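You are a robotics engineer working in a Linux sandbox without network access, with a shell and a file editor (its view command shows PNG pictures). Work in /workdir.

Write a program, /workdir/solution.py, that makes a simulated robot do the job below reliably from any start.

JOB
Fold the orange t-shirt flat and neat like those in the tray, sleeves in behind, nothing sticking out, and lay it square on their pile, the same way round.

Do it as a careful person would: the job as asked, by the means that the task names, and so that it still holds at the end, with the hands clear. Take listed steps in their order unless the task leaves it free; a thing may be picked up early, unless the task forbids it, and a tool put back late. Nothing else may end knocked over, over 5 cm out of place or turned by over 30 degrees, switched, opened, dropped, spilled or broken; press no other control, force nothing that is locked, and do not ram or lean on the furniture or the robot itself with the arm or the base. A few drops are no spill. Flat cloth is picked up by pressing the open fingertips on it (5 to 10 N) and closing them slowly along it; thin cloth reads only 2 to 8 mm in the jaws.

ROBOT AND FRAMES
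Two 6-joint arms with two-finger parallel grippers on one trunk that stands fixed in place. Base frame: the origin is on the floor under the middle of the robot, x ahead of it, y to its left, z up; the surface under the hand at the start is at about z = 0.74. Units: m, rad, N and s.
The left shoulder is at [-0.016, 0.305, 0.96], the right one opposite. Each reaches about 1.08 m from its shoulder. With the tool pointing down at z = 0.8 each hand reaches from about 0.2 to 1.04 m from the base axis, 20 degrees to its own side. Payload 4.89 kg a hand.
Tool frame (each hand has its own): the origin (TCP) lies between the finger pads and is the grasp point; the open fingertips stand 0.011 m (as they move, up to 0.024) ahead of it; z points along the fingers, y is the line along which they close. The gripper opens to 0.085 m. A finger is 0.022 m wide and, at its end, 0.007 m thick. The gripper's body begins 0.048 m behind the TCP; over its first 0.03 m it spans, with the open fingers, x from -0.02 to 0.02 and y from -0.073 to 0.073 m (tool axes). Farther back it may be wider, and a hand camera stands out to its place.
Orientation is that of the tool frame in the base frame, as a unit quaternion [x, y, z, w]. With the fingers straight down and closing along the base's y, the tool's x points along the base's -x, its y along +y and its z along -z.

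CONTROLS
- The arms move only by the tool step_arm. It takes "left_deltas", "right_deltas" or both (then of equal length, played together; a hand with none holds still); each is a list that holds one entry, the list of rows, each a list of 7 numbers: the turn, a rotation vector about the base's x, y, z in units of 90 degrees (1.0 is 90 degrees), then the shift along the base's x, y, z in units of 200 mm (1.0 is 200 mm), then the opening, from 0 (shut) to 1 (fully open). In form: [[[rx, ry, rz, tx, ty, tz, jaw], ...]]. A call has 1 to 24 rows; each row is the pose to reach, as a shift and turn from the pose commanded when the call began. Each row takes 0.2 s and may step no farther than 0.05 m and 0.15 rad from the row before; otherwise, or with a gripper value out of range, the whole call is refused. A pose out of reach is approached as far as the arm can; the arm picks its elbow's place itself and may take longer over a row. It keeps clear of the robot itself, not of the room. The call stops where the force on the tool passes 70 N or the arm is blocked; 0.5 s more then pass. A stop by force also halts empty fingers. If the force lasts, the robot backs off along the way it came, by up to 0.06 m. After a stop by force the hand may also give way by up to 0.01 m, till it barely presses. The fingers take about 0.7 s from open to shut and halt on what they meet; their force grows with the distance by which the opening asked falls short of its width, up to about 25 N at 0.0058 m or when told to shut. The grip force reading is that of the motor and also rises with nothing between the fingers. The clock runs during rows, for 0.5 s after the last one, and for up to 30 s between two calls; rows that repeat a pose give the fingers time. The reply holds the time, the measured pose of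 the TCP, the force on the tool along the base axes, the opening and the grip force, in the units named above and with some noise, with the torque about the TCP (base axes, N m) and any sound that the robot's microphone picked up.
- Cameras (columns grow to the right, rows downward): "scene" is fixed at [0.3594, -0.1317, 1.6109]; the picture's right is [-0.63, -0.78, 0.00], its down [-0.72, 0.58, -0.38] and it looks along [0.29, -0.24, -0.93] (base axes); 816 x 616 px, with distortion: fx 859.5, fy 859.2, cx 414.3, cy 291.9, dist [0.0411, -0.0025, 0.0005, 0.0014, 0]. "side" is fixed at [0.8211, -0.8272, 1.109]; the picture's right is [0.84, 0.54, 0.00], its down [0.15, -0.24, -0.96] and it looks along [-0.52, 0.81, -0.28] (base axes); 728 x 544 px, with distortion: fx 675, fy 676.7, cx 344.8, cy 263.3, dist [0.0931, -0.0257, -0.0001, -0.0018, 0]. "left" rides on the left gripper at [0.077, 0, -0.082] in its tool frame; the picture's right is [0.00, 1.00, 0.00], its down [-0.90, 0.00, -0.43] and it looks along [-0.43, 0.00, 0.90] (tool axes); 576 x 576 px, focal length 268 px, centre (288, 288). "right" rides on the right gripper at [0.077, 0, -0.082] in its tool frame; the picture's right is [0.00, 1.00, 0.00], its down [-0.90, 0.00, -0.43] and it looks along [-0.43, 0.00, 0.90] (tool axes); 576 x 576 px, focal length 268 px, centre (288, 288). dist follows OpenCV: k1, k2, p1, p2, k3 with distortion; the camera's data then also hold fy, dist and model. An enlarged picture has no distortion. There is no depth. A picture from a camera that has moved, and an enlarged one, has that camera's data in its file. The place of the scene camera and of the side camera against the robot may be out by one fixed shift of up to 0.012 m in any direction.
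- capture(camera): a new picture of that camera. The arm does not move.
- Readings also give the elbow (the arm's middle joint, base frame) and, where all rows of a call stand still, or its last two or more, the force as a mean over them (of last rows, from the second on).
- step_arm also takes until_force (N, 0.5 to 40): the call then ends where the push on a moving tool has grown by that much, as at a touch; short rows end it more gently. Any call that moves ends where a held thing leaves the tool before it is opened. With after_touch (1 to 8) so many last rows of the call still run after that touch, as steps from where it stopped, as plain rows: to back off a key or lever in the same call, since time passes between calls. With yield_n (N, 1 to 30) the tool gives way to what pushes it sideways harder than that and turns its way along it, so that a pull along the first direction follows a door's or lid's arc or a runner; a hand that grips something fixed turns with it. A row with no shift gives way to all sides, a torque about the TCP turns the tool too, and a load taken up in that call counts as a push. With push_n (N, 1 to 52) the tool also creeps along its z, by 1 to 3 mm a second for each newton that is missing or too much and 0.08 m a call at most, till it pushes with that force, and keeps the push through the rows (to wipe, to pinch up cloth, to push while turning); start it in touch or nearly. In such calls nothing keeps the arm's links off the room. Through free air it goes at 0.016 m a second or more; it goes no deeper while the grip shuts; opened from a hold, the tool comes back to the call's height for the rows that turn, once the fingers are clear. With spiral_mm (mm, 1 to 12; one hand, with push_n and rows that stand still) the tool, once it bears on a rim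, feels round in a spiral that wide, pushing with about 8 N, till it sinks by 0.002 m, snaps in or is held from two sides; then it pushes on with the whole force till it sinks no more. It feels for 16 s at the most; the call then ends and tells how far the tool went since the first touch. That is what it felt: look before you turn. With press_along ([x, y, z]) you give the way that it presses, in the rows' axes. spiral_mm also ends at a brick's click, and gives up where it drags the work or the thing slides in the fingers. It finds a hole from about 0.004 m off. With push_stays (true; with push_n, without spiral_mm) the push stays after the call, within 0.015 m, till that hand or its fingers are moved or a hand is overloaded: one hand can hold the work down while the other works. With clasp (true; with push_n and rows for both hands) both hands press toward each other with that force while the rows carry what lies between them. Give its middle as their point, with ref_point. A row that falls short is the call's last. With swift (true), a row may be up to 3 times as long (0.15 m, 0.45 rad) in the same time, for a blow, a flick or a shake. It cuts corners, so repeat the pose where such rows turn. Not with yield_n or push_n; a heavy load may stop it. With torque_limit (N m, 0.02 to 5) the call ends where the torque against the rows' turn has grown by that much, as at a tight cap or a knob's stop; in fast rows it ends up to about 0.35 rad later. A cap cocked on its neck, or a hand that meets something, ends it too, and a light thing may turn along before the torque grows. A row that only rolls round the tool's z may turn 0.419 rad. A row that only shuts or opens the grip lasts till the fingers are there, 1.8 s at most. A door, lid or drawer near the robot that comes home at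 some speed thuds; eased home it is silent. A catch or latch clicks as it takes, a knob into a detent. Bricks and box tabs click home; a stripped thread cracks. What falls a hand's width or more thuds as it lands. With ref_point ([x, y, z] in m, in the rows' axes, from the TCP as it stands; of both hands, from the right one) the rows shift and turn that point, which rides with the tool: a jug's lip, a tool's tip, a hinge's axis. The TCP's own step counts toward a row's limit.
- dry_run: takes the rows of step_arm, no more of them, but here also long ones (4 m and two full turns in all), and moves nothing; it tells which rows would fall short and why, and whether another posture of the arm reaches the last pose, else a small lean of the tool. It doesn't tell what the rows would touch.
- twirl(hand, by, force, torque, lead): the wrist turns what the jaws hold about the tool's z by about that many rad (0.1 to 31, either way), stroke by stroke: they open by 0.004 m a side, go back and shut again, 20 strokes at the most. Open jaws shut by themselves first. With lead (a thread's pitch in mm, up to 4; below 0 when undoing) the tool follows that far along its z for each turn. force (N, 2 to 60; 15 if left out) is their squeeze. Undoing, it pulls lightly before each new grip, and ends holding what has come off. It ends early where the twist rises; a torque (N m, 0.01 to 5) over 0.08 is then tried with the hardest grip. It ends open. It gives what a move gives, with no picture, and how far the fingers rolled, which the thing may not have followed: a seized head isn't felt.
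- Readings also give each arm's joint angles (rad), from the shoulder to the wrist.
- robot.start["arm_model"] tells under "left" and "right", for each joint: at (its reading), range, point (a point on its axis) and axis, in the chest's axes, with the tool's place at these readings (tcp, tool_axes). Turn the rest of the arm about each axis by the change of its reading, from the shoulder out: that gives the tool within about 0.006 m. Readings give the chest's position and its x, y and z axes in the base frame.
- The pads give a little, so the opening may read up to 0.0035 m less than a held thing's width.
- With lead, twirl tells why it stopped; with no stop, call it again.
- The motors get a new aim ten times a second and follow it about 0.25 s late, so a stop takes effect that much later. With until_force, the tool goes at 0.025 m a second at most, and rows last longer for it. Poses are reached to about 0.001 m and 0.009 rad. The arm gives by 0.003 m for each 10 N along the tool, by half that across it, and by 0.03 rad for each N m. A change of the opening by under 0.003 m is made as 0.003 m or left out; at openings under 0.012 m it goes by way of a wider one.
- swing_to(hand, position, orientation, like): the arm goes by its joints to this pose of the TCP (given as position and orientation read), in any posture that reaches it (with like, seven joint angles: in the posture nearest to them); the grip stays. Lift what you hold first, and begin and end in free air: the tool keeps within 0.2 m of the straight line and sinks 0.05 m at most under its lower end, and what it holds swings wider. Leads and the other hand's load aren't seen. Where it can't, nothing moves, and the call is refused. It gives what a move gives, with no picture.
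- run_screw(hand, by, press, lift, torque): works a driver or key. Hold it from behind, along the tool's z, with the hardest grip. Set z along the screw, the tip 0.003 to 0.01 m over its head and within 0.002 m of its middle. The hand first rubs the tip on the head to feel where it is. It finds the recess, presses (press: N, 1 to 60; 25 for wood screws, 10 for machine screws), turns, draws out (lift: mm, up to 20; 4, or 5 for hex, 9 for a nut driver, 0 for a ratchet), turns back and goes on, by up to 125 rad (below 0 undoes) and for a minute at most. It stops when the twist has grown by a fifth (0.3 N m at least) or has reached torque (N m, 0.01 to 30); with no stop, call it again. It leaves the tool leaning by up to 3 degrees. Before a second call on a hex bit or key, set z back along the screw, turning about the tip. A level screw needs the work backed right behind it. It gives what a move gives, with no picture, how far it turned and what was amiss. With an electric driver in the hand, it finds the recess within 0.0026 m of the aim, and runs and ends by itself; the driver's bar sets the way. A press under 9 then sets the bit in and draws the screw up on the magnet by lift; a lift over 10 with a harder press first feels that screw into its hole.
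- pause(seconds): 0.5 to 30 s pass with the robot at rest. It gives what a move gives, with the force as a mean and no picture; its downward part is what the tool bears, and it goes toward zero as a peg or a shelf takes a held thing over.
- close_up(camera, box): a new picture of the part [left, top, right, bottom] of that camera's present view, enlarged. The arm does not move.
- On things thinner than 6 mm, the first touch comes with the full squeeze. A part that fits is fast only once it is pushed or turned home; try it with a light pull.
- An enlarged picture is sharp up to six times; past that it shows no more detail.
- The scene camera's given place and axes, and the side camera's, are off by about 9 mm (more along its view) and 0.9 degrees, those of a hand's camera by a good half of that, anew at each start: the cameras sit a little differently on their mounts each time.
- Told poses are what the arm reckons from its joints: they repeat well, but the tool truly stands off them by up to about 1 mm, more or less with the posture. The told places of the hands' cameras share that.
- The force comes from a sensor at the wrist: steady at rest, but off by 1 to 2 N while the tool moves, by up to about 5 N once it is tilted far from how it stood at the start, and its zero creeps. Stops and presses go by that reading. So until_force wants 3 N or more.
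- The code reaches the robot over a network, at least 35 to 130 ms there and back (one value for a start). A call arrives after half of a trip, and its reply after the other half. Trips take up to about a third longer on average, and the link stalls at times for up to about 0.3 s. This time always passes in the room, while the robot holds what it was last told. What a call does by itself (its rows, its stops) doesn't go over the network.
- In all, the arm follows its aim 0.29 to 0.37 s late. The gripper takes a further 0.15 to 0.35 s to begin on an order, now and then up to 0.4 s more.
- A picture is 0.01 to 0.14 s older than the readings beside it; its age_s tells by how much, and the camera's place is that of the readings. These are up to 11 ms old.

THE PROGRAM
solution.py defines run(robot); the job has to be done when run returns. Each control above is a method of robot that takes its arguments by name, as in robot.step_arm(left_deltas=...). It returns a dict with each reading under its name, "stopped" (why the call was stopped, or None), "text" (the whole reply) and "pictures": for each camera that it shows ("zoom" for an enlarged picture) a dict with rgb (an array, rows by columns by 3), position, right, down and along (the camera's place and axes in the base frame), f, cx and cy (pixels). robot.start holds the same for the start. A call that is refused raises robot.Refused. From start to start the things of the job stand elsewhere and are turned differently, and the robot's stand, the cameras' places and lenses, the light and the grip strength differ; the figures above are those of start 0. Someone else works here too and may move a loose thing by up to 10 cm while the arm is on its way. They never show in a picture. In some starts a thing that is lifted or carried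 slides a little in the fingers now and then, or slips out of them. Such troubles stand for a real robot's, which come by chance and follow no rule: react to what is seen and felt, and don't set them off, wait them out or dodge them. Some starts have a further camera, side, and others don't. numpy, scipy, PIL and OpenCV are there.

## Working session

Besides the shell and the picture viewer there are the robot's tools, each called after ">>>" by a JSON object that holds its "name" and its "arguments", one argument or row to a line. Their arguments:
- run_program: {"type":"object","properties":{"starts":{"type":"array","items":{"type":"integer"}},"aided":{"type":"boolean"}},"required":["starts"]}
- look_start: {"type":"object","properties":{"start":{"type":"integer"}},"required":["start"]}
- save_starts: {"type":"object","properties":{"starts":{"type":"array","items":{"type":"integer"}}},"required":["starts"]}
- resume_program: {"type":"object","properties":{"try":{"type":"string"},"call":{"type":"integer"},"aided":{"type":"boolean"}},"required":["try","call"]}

Start 0 reads:
time: 0.0
left_position: [0.5566, -0.0665, 1.0637]
left_orientation: [0.0, 1.0, 0.0, 0.0]
left_wrist_force: [0.0, 0.0, 0.0]
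left_moment: [0.0, 0.0, 0.0]
left_width: 0.0851
left_gripper_force: 0.0
left_joint angles: [0.581, 0.466, 0.0, 1.19, 1.658, 1.571, 0.579]
left_elbow: [0.2158, 0.309, 1.34]
right_position: [0.4467, -0.4731, 1.0092]
right_orientation: [0.0, 1.0, 0.0, 0.0]
right_wrist_force: [0.0, 0.0, 0.0]
right_moment: [0.0, 0.0, 0.0]
right_width: 0.0851
right_gripper_force: 0.0
right_joint angles: [-0.485, -0.253, 0.0, 2.135, 1.881, 1.571, -0.485]
right_elbow: [-0.0311, -0.3639, 1.371]
chest position: [0.0001, -0.0, 0.9599]
chest axes: [[1.0, -0.0002, 0.0], [0.0002, 1.0, 0.0], [0.0, 0.0, 1.0]]
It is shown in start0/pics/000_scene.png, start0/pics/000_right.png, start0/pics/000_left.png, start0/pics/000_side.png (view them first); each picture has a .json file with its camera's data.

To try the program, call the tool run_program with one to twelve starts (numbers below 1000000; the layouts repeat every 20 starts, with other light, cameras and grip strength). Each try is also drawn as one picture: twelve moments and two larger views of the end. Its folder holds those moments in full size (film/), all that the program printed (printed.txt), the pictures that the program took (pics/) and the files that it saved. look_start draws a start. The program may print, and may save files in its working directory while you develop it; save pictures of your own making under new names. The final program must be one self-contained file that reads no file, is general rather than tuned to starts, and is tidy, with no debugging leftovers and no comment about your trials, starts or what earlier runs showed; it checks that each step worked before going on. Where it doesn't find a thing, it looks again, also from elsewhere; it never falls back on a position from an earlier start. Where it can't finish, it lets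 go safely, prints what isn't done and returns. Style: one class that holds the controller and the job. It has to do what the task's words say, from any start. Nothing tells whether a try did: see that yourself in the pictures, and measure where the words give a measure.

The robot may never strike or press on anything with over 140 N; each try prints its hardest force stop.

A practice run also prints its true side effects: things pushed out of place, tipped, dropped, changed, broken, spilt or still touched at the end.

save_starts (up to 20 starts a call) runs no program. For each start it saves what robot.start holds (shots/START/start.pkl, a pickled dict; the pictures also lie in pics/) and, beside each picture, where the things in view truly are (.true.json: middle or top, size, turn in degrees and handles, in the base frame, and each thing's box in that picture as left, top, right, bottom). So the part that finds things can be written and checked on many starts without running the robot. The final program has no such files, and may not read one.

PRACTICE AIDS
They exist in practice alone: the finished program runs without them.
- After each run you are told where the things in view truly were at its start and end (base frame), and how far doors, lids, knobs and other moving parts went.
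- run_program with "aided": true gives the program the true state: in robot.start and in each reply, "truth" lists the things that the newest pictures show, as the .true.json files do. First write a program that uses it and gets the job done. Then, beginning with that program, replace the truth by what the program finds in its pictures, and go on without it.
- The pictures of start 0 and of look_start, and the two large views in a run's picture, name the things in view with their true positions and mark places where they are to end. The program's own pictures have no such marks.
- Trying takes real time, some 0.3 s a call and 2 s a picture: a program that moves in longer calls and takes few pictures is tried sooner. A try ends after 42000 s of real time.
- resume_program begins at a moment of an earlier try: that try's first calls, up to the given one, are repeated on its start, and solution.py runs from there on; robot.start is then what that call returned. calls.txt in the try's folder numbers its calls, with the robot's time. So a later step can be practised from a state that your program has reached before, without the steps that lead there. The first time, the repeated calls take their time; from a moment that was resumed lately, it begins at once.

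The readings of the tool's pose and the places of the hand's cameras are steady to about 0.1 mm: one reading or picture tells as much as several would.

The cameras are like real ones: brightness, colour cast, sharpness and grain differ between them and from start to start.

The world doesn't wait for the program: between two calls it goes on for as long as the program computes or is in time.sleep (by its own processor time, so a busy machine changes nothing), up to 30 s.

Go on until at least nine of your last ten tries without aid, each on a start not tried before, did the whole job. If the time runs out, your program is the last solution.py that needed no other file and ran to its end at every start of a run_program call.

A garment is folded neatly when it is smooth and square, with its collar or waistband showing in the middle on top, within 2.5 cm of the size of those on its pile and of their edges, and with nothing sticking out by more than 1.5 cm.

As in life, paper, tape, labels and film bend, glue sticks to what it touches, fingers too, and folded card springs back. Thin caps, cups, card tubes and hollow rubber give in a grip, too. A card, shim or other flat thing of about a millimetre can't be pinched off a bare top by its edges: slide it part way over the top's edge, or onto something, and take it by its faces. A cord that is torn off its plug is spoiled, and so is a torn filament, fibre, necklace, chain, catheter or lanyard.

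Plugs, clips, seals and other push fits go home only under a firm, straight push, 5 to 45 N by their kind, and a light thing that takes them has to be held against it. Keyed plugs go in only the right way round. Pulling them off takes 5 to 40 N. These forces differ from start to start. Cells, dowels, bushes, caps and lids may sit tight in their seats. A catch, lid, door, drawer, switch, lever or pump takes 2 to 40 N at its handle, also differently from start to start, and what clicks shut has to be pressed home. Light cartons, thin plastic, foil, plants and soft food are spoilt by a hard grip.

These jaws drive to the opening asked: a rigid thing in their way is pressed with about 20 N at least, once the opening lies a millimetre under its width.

```bash
cd /workdir; ls -laR . | head -60; for f in start0/pics/*.json; do echo $f; cat $f; echo; done; python3 -c "import numpy, scipy, cv2, PIL; print(numpy.__version__, scipy.__version__, cv2.__version__, PIL.__version__)"; nproc; free -g
```

```text
.:
total 16
drwxr-xr-x  4 agent agent 4096 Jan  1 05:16 .
drwxr-xr-x 22 root  root  4096 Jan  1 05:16 ..
drwxr-xr-x  2 agent agent 4096 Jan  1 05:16 pics
drwxr-xr-x  3 agent agent 4096 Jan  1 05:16 start0

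./pics:
total 8
drwxr-xr-x 2 agent agent 4096 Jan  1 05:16 .
drwxr-xr-x 4 agent agent 4096 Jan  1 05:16 ..

./start0:
total 12
drwxr-xr-x 3 agent agent 4096 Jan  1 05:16 .
drwxr-xr-x 4 agent agent 4096 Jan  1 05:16 ..
drwxr-xr-x 2 agent agent 4096 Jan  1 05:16 pics

./start0/pics:
total 2004
drwxr-xr-x 2 agent agent   4096 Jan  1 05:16 .
drwxr-xr-x 3 agent agent   4096 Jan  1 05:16 ..
-rw-r--r-- 1 agent agent    192 Jan  1  1970 000_left.json
-rw-r--r-- 1 agent agent 476213 Jan  1  1970 000_left.png
-rw-r--r-- 1 agent agent    198 Jan  1  1970 000_right.json
-rw-r--r-- 1 agent agent 380839 Jan  1  1970 000_right.png
-rw-r--r-- 1 agent agent    276 Jan  1  1970 000_scene.json
-rw-r--r-- 1 agent agent 648401 Jan  1  1970 000_scene.png
-rw-r--r-- 1 agent agent    276 Jan  1  1970 000_side.json
-rw-r--r-- 1 agent agent 513179 Jan  1  1970 000_side.png
start0/pics/000_left.json
{"position": [0.4792, -0.066, 1.1446], "right": [0.0001, 1.0, -0.0005], "down": [0.9029, 0.0002, 0.43], "along": [0.43, -0.0005, -0.9029], "f": 267.6, "cx": 288.0, "cy": 288.0, "age_s": 0.022}
start0/pics/000_right.json
{"position": [0.3692, -0.4735, 1.0902], "right": [-0.0006, 1.0, -0.0004], "down": [0.9029, 0.0007, 0.4297], "along": [0.4297, -0.0002, -0.9029], "f": 267.6, "cx": 288.0, "cy": 288.0, "age_s": 0.045}
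start0/pics/000_scene.json
{"position": [0.3594, -0.1317, 1.6109], "right": [-0.6302, -0.7764, 0.0], "down": [-0.7194, 0.5839, -0.3761], "along": [0.292, -0.237, -0.9266], "f": 859.5, "cx": 414.3, "cy": 291.9, "fy": 859.2, "dist": [0.0411, -0.0025, 0.0005, 0.0014, 0], "model": "radial", "age_s": 0.115}
start0/pics/000_side.json
{"position": [0.8211, -0.8272, 1.109], "right": [0.8433, 0.5374, 0.0], "down": [0.153, -0.2401, -0.9586], "along": [-0.5152, 0.8084, -0.2847], "f": 675.0, "cx": 344.8, "cy": 263.3, "fy": 676.7, "dist": [0.0931, -0.0257, -0.0001, -0.0018, 0], "model": "radial", "age_s": 0.068}
2.3.5 1.16.1 4.12.0 12.3.0
2
               total        used        free      shared  buff/cache   available
Mem:               3           0           3           0           0           3
Swap:              0           0           0
```

View /workdir/start0/pics/000_scene.png

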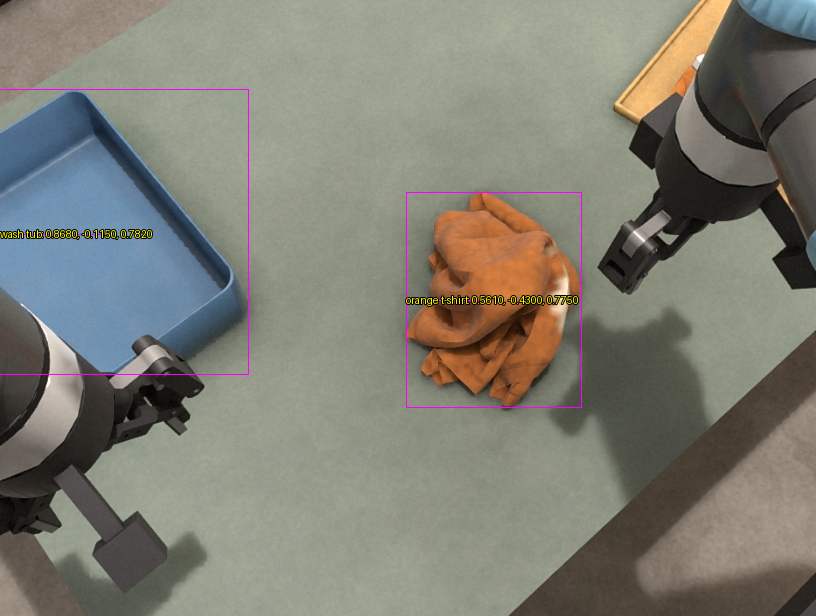

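View /workdir/start0/pics/000_right.png

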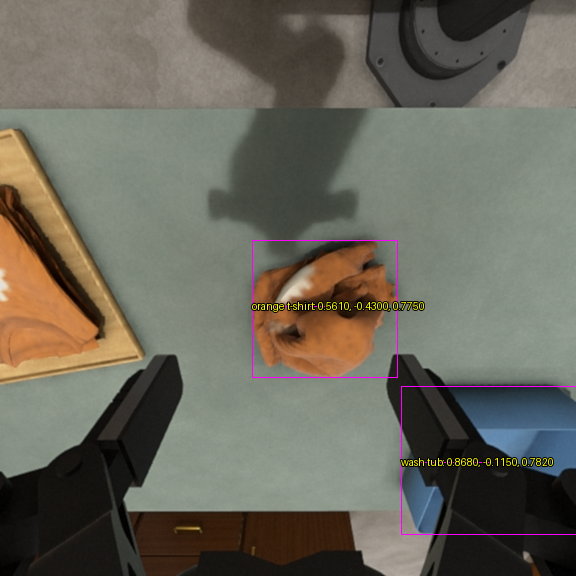

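View /workdir/start0/pics/000_left.png

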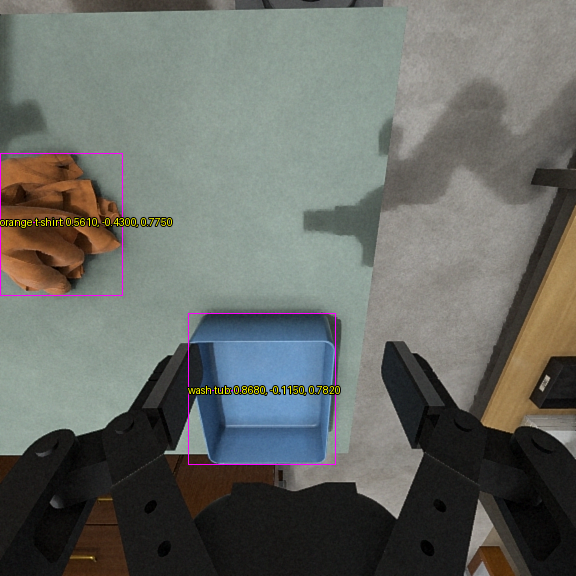

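View /workdir/start0/pics/000_side.png

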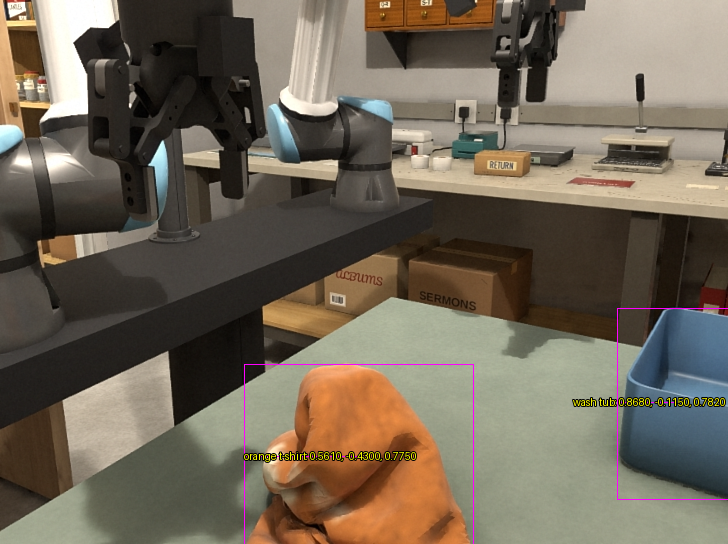

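>>> {"name": "save_starts", "arguments": {
  "starts": [0,1,2,3,4,5,6,7,8,9,10,11,12,13,14,15,16,17,18,19]
}}

```text
shots/0: start.pkl, pics/000_scene.true.json, pics/000_right.true.json, pics/000_left.true.json, pics/000_side.true.json
shots/1: start.pkl, pics/000_scene.true.json, pics/000_right.true.json, pics/000_left.true.json, pics/000_side.true.json
shots/2: start.pkl, pics/000_scene.true.json, pics/000_right.true.json, pics/000_left.true.json, pics/000_side.true.json
shots/3: start.pkl, pics/000_scene.true.json, pics/000_right.true.json, pics/000_left.true.json, pics/000_side.true.json
shots/4: start.pkl, pics/000_scene.true.json, pics/000_right.true.json, pics/000_left.true.json, pics/000_side.true.json
shots/5: start.pkl, pics/000_scene.true.json, pics/000_right.true.json, pics/000_left.true.json, pics/000_side.true.json
shots/6: start.pkl, pics/000_scene.true.json, pics/000_right.true.json, pics/000_left.true.json, pics/000_side.true.json
shots/7: start.pkl, pics/000_scene.true.json, pics/000_right.true.json, pics/000_left.true.json, pics/000_side.true.json
shots/8: start.pkl, pics/000_scene.true.json, pics/000_right.true.json, pics/000_left.true.json, pics/000_side.true.json
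shots/9: start.pkl, pics/000_scene.true.json, pics/000_right.true.json, pics/000_left.true.json, pics/000_side.true.json
shots/10: start.pkl, pics/000_scene.true.json, pics/000_right.true.json, pics/000_left.true.json, pics/000_side.true.json
shots/11: start.pkl, pics/000_scene.true.json, pics/000_right.true.json, pics/000_left.true.json, pics/000_side.true.json
shots/12: start.pkl, pics/000_scene.true.json, pics/000_right.true.json, pics/000_left.true.json, pics/000_side.true.json
shots/13: start.pkl, pics/000_scene.true.json, pics/000_right.true.json, pics/000_left.true.json, pics/000_side.true.json
shots/14: start.pkl, pics/000_scene.true.json, pics/000_right.true.json, pics/000_left.true.json, pics/000_side.true.json
shots/15: start.pkl, pics/000_scene.true.json, pics/000_right.true.json, pics/000_left.true.json, pics/000_side.true.json
shots/16: start.pkl, pics/000_scene.true.json, pics/000_right.true.json, pics/000_left.true.json, pics/000_side.true.json
shots/17: start.pkl, pics/000_scene.true.json, pics/000_right.true.json, pics/000_left.true.json, pics/000_side.true.json
shots/18: start.pkl, pics/000_scene.true.json, pics/000_right.true.json, pics/000_left.true.json, pics/000_side.true.json
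shots/19: start.pkl, pics/000_scene.true.json, pics/000_right.true.json, pics/000_left.true.json, pics/000_side.true.json
```

```bash
cd /workdir; ls -R shots/0; for f in shots/0/pics/*.true.json; do echo $f; cat $f; echo; done; python3 -c "
import pickle
s=pickle.load(open('shots/0/start.pkl','rb'))
for k,v in s.items():
    if k=='pictures':
        for c,p in v.items(): print(c,{a:(b if a!='rgb' else b.shape) for a,b in p.items()})
    else: print(k,':',v)
"; pip list 2>/dev/null; which gcc g++ cc clang
```

```text
shots/0:
pics
start.pkl

shots/0/pics:
000_left.json
000_left.png
000_left.true.json
000_right.json
000_right.png
000_right.true.json
000_scene.json
000_scene.png
000_scene.true.json
000_side.json
000_side.png
000_side.true.json
shots/0/pics/000_left.true.json
{"time_s": 0.0, "things": [{"name": "orange t-shirt", "centre": [0.561, -0.43, 0.775], "corners": [[0.669, -0.498, 0.744], [0.589, -0.33, 0.746], [0.464, -0.364, 0.75], [0.523, -0.515, 0.75]], "top_z": 0.868, "own_corners": [[0.642, -0.435, 0.742], [0.566, -0.453, 0.741], [0.544, -0.332, 0.741], [0.622, -0.503, 0.743]], "lies_open": 0.17, "neck": [0.47, -0.377, 0.741], "box": [0, 153, 122, 295]}, {"name": "wash tub", "centre": [0.868, -0.115, 0.782], "size": [0.23, 0.3, 0.085], "yaw": -90.0, "tilt": 0, "foot_top_z": [0.74, 0.825], "box": [188, 313, 335, 464]}]}
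shots/0/pics/000_right.true.json
{"time_s": 0.0, "things": [{"name": "orange t-shirt", "centre": [0.561, -0.43, 0.775], "corners": [[0.669, -0.498, 0.744], [0.589, -0.33, 0.746], [0.464, -0.364, 0.75], [0.523, -0.515, 0.75]], "top_z": 0.868, "own_corners": [[0.642, -0.435, 0.742], [0.566, -0.453, 0.741], [0.544, -0.332, 0.741], [0.622, -0.503, 0.743]], "lies_open": 0.17, "neck": [0.47, -0.377, 0.741], "box": [252, 240, 397, 377]}, {"name": "wash tub", "centre": [0.868, -0.115, 0.782], "size": [0.23, 0.3, 0.085], "yaw": -90.0, "tilt": 0, "foot_top_z": [0.74, 0.825], "box": [401, 386, 576, 534]}]}
shots/0/pics/000_scene.true.json
{"time_s": 0.0, "things": [{"name": "orange t-shirt", "centre": [0.561, -0.43, 0.775], "corners": [[0.669, -0.498, 0.744], [0.589, -0.33, 0.746], [0.464, -0.364, 0.75], [0.523, -0.515, 0.75]], "top_z": 0.868, "own_corners": [[0.642, -0.435, 0.742], [0.566, -0.453, 0.741], [0.544, -0.332, 0.741], [0.622, -0.503, 0.743]], "lies_open": 0.17, "neck": [0.47, -0.377, 0.741], "box": [406, 192, 581, 407]}, {"name": "wash tub", "centre": [0.868, -0.115, 0.782], "size": [0.23, 0.3, 0.085], "yaw": -90.0, "tilt": 0, "foot_top_z": [0.74, 0.825], "box": [-24, 89, 248, 374]}]}
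shots/0/pics/000_side.true.json
{"time_s": 0.0, "things": [{"name": "orange t-shirt", "centre": [0.561, -0.43, 0.775], "corners": [[0.669, -0.498, 0.744], [0.589, -0.33, 0.746], [0.464, -0.364, 0.75], [0.523, -0.515, 0.75]], "top_z": 0.868, "own_corners": [[0.642, -0.435, 0.742], [0.566, -0.453, 0.741], [0.544, -0.332, 0.741], [0.622, -0.503, 0.743]], "lies_open": 0.17, "neck": [0.47, -0.377, 0.741], "box": [244, 364, 473, 549]}, {"name": "wash tub", "centre": [0.868, -0.115, 0.782], "size": [0.23, 0.3, 0.085], "yaw": -90.0, "tilt": 0, "foot_top_z": [0.74, 0.825], "box": [617, 308, 732, 499]}]}
stopped : None
text : time: 0.0
left_position: [0.5566, -0.0665, 1.0637]
left_orientation: [0.0, 1.0, 0.0, 0.0]
left_wrist_force: [0.0, 0.0, 0.0]
left_moment: [0.0, 0.0, 0.0]
left_width: 0.0851
left_gripper_force: 0.0
left_joint angles: [0.581, 0.466, 0.0, 1.19, 1.658, 1.571, 0.579]
left_elbow: [0.2158, 0.309, 1.34]
right_position: [0.4467, -0.4731, 1.0092]
right_orientation: [0.0, 1.0, 0.0, 0.0]
right_wrist_force: [0.0, 0.0, 0.0]
right_moment: [0.0, 0.0, 0.0]
right_width: 0.0851
right_gripper_force: 0.0
right_joint angles: [-0.485, -0.253, 0.0, 2.135, 1.881, 1.571, -0.485]
right_elbow: [-0.0311, -0.3639, 1.371]
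chest position: [0.0001, -0.0, 0.9599]
chest axes: [[1.0, -0.0002, 0.0], [0.0002, 1.0, 0.0], [0.0, 0.0, 1.0]]
time : 0.0
left_position : [0.5566, -0.0665, 1.0637]
left_orientation : [0.0, 1.0, 0.0, 0.0]
left_wrist_force : [0.0, 0.0, 0.0]
left_moment : [0.0, 0.0, 0.0]
left_width : 0.0851
left_gripper_force : 0.0
left_joint angles : [0.581, 0.466, 0.0, 1.19, 1.658, 1.571, 0.579]
left_elbow : [0.2158, 0.309, 1.34]
right_position : [0.4467, -0.4731, 1.0092]
right_orientation : [0.0, 1.0, 0.0, 0.0]
right_wrist_force : [0.0, 0.0, 0.0]
right_moment : [0.0, 0.0, 0.0]
right_width : 0.0851
right_gripper_force : 0.0
right_joint angles : [-0.485, -0.253, 0.0, 2.135, 1.881, 1.571, -0.485]
right_elbow : [-0.0311, -0.3639, 1.371]
chest position : [0.0001, -0.0, 0.9599]
chest axes : [[1.0, -0.0002, 0.0], [0.0002, 1.0, 0.0], [0.0, 0.0, 1.0]]
scene {'position': array([ 0.3594, -0.1317,  1.6109]), 'right': array([-0.6302, -0.7764,  0.    ]), 'down': array([-0.7194,  0.5839, -0.3761]), 'along': array([ 0.292 , -0.237 , -0.9266]), 'f': 859.5, 'cx': 414.3, 'cy': 291.9, 'fy': 859.2, 'dist': array([ 0.0411, -0.0025,  0.0005,  0.0014,  0.    ]), 'model': 'radial', 'age_s': 0.115, 'rgb': (616, 816, 3)}
right {'position': array([ 0.3692, -0.4735,  1.0902]), 'right': array([-6.e-04,  1.e+00, -4.e-04]), 'down': array([9.029e-01, 7.000e-04, 4.297e-01]), 'along': array([ 4.297e-01, -2.000e-04, -9.029e-01]), 'f': 267.6, 'cx': 288.0, 'cy': 288.0, 'age_s': 0.045, 'rgb': (576, 576, 3)}
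left {'position': array([ 0.4792, -0.066 ,  1.1446]), 'right': array([ 1.e-04,  1.e+00, -5.e-04]), 'down': array([9.029e-01, 2.000e-04, 4.300e-01]), 'along': array([ 4.300e-01, -5.000e-04, -9.029e-01]), 'f': 267.6, 'cx': 288.0, 'cy': 288.0, 'age_s': 0.022, 'rgb': (576, 576, 3)}
side {'position': array([ 0.8211, -0.8272,  1.109 ]), 'right': array([0.8433, 0.5374, 0.    ]), 'down': array([ 0.153 , -0.2401, -0.9586]), 'along': array([-0.5152,  0.8084, -0.2847]), 'f': 675.0, 'cx': 344.8, 'cy': 263.3, 'fy': 676.7, 'dist': array([ 0.0931, -0.0257, -0.0001, -0.0018,  0.    ]), 'model': 'radial', 'age_s': 0.068, 'rgb': (544, 728, 3)}
arm_model : {'left': {'at': [0.5805, 0.46688, 0.0, 1.19031, 1.65754, 1.57045, 0.57997], 'range': [[-2.96706, 2.96706], [-1.65806, 1.95477], [0.0, 0.0], [0.03491, 2.86234], [-1.15192, 4.76475], [-2.96706, 2.96706], [-3.05433, 3.05433]], 'point': [[0.06, 0.42, 0.0], [-0.0157, 0.3046, 0.0], [-0.0157, 0.3046, 0.0], [0.2161, 0.3092, 0.3795], [0.5427, 0.095, 0.3457], [0.473, -0.0112, 0.3457], [0.5566, -0.0661, 0.2458]], 'axis': [[0.0, 0.0, -1.0], [0.5485, 0.8361, 0.0], [0.0, 0.0, 0.0], [0.5485, 0.8361, 0.0], [-0.5485, -0.8361, 0.0], [0.8361, -0.5485, 0.0005], [-0.0002, 0.0005, 1.0]], 'slides': [False, False, False, False, False, False, False], 'tcp': [0.5567, -0.0662, 0.1037], 'tool_axes': [[-1.0, 0.0006, -0.0002], [0.0006, 1.0, -0.0005], [0.0002, -0.0005, -1.0]]}, 'right': {'at': [-0.48573, -0.25325, 0.0, 2.13541, 1.88216, 1.57149, -0.48555], 'range': [[-2.96706, 2.96706], [-1.65806, 1.95477], [0.0, 0.0], [0.03491, 2.86234], [-1.15192, 4.76475], [-2.96706, 2.96706], [-3.05433, 3.05433]], 'point': [[0.06, -0.42, 0.0], [0.1244, -0.298, 0.0], [0.1244, -0.298, 0.0], [-0.0309, -0.3641, 0.4114], [0.2991, -0.5383, 0.2914], [0.3584, -0.426, 0.2914], [0.4468, -0.4727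, 0.1914]], 'axis': [[0.0, 0.0, 1.0], [0.4669, 0.8843, 0.0], [0.0, 0.0, 0.0], [0.4669, 0.8843, 0.0], [-0.4669, -0.8843, 0.0], [-0.8843, 0.4669, 0.0], [-0.0003, -0.0005, -1.0]], 'slides': [False, False, False, False, False, False, False], 'tcp': [0.4467, -0.4728, 0.0493], 'tool_axes': [[-1.0, 0.0002, 0.0003], [0.0002, 1.0, -0.0005], [-0.0003, -0.0005, -1.0]]}}which: no gcc in (/usr/local/sbin:/usr/local/bin:/usr/sbin:/usr/bin:/sbin:/bin)
which: no g++ in (/usr/local/sbin:/usr/local/bin:/usr/sbin:/usr/bin:/sbin:/bin)
which: no cc in (/usr/local/sbin:/usr/local/bin:/usr/sbin:/usr/bin:/sbin:/bin)
which: no clang in (/usr/local/sbin:/usr/local/bin:/usr/sbin:/usr/bin:/sbin:/bin)
```

```bash
cd /workdir; mkdir -p view; python3 -c "
import pickle, numpy as np, cv2
for cam in ['scene','right','left']:
    ims=[]
    for i in range(20):
        s=pickle.load(open(f'shots/{i}/start.pkl','rb'))
        im=s['pictures'][cam]['rgb'][:,:,::-1].copy()
        im=cv2.resize(im,(400,302) if cam=='scene' else (380,380),interpolation=cv2.INTER_AREA)
        cv2.putText(im,str(i),(5,25),0,0.9,(0,255,255),2)
        ims.append(im)
    cv2.imwrite(f'view/all_{cam}.png',np.vstack([np.hstack(ims[r*5:r*5+5]) for r in range(4)]))
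"
```

```text
(no output)
```

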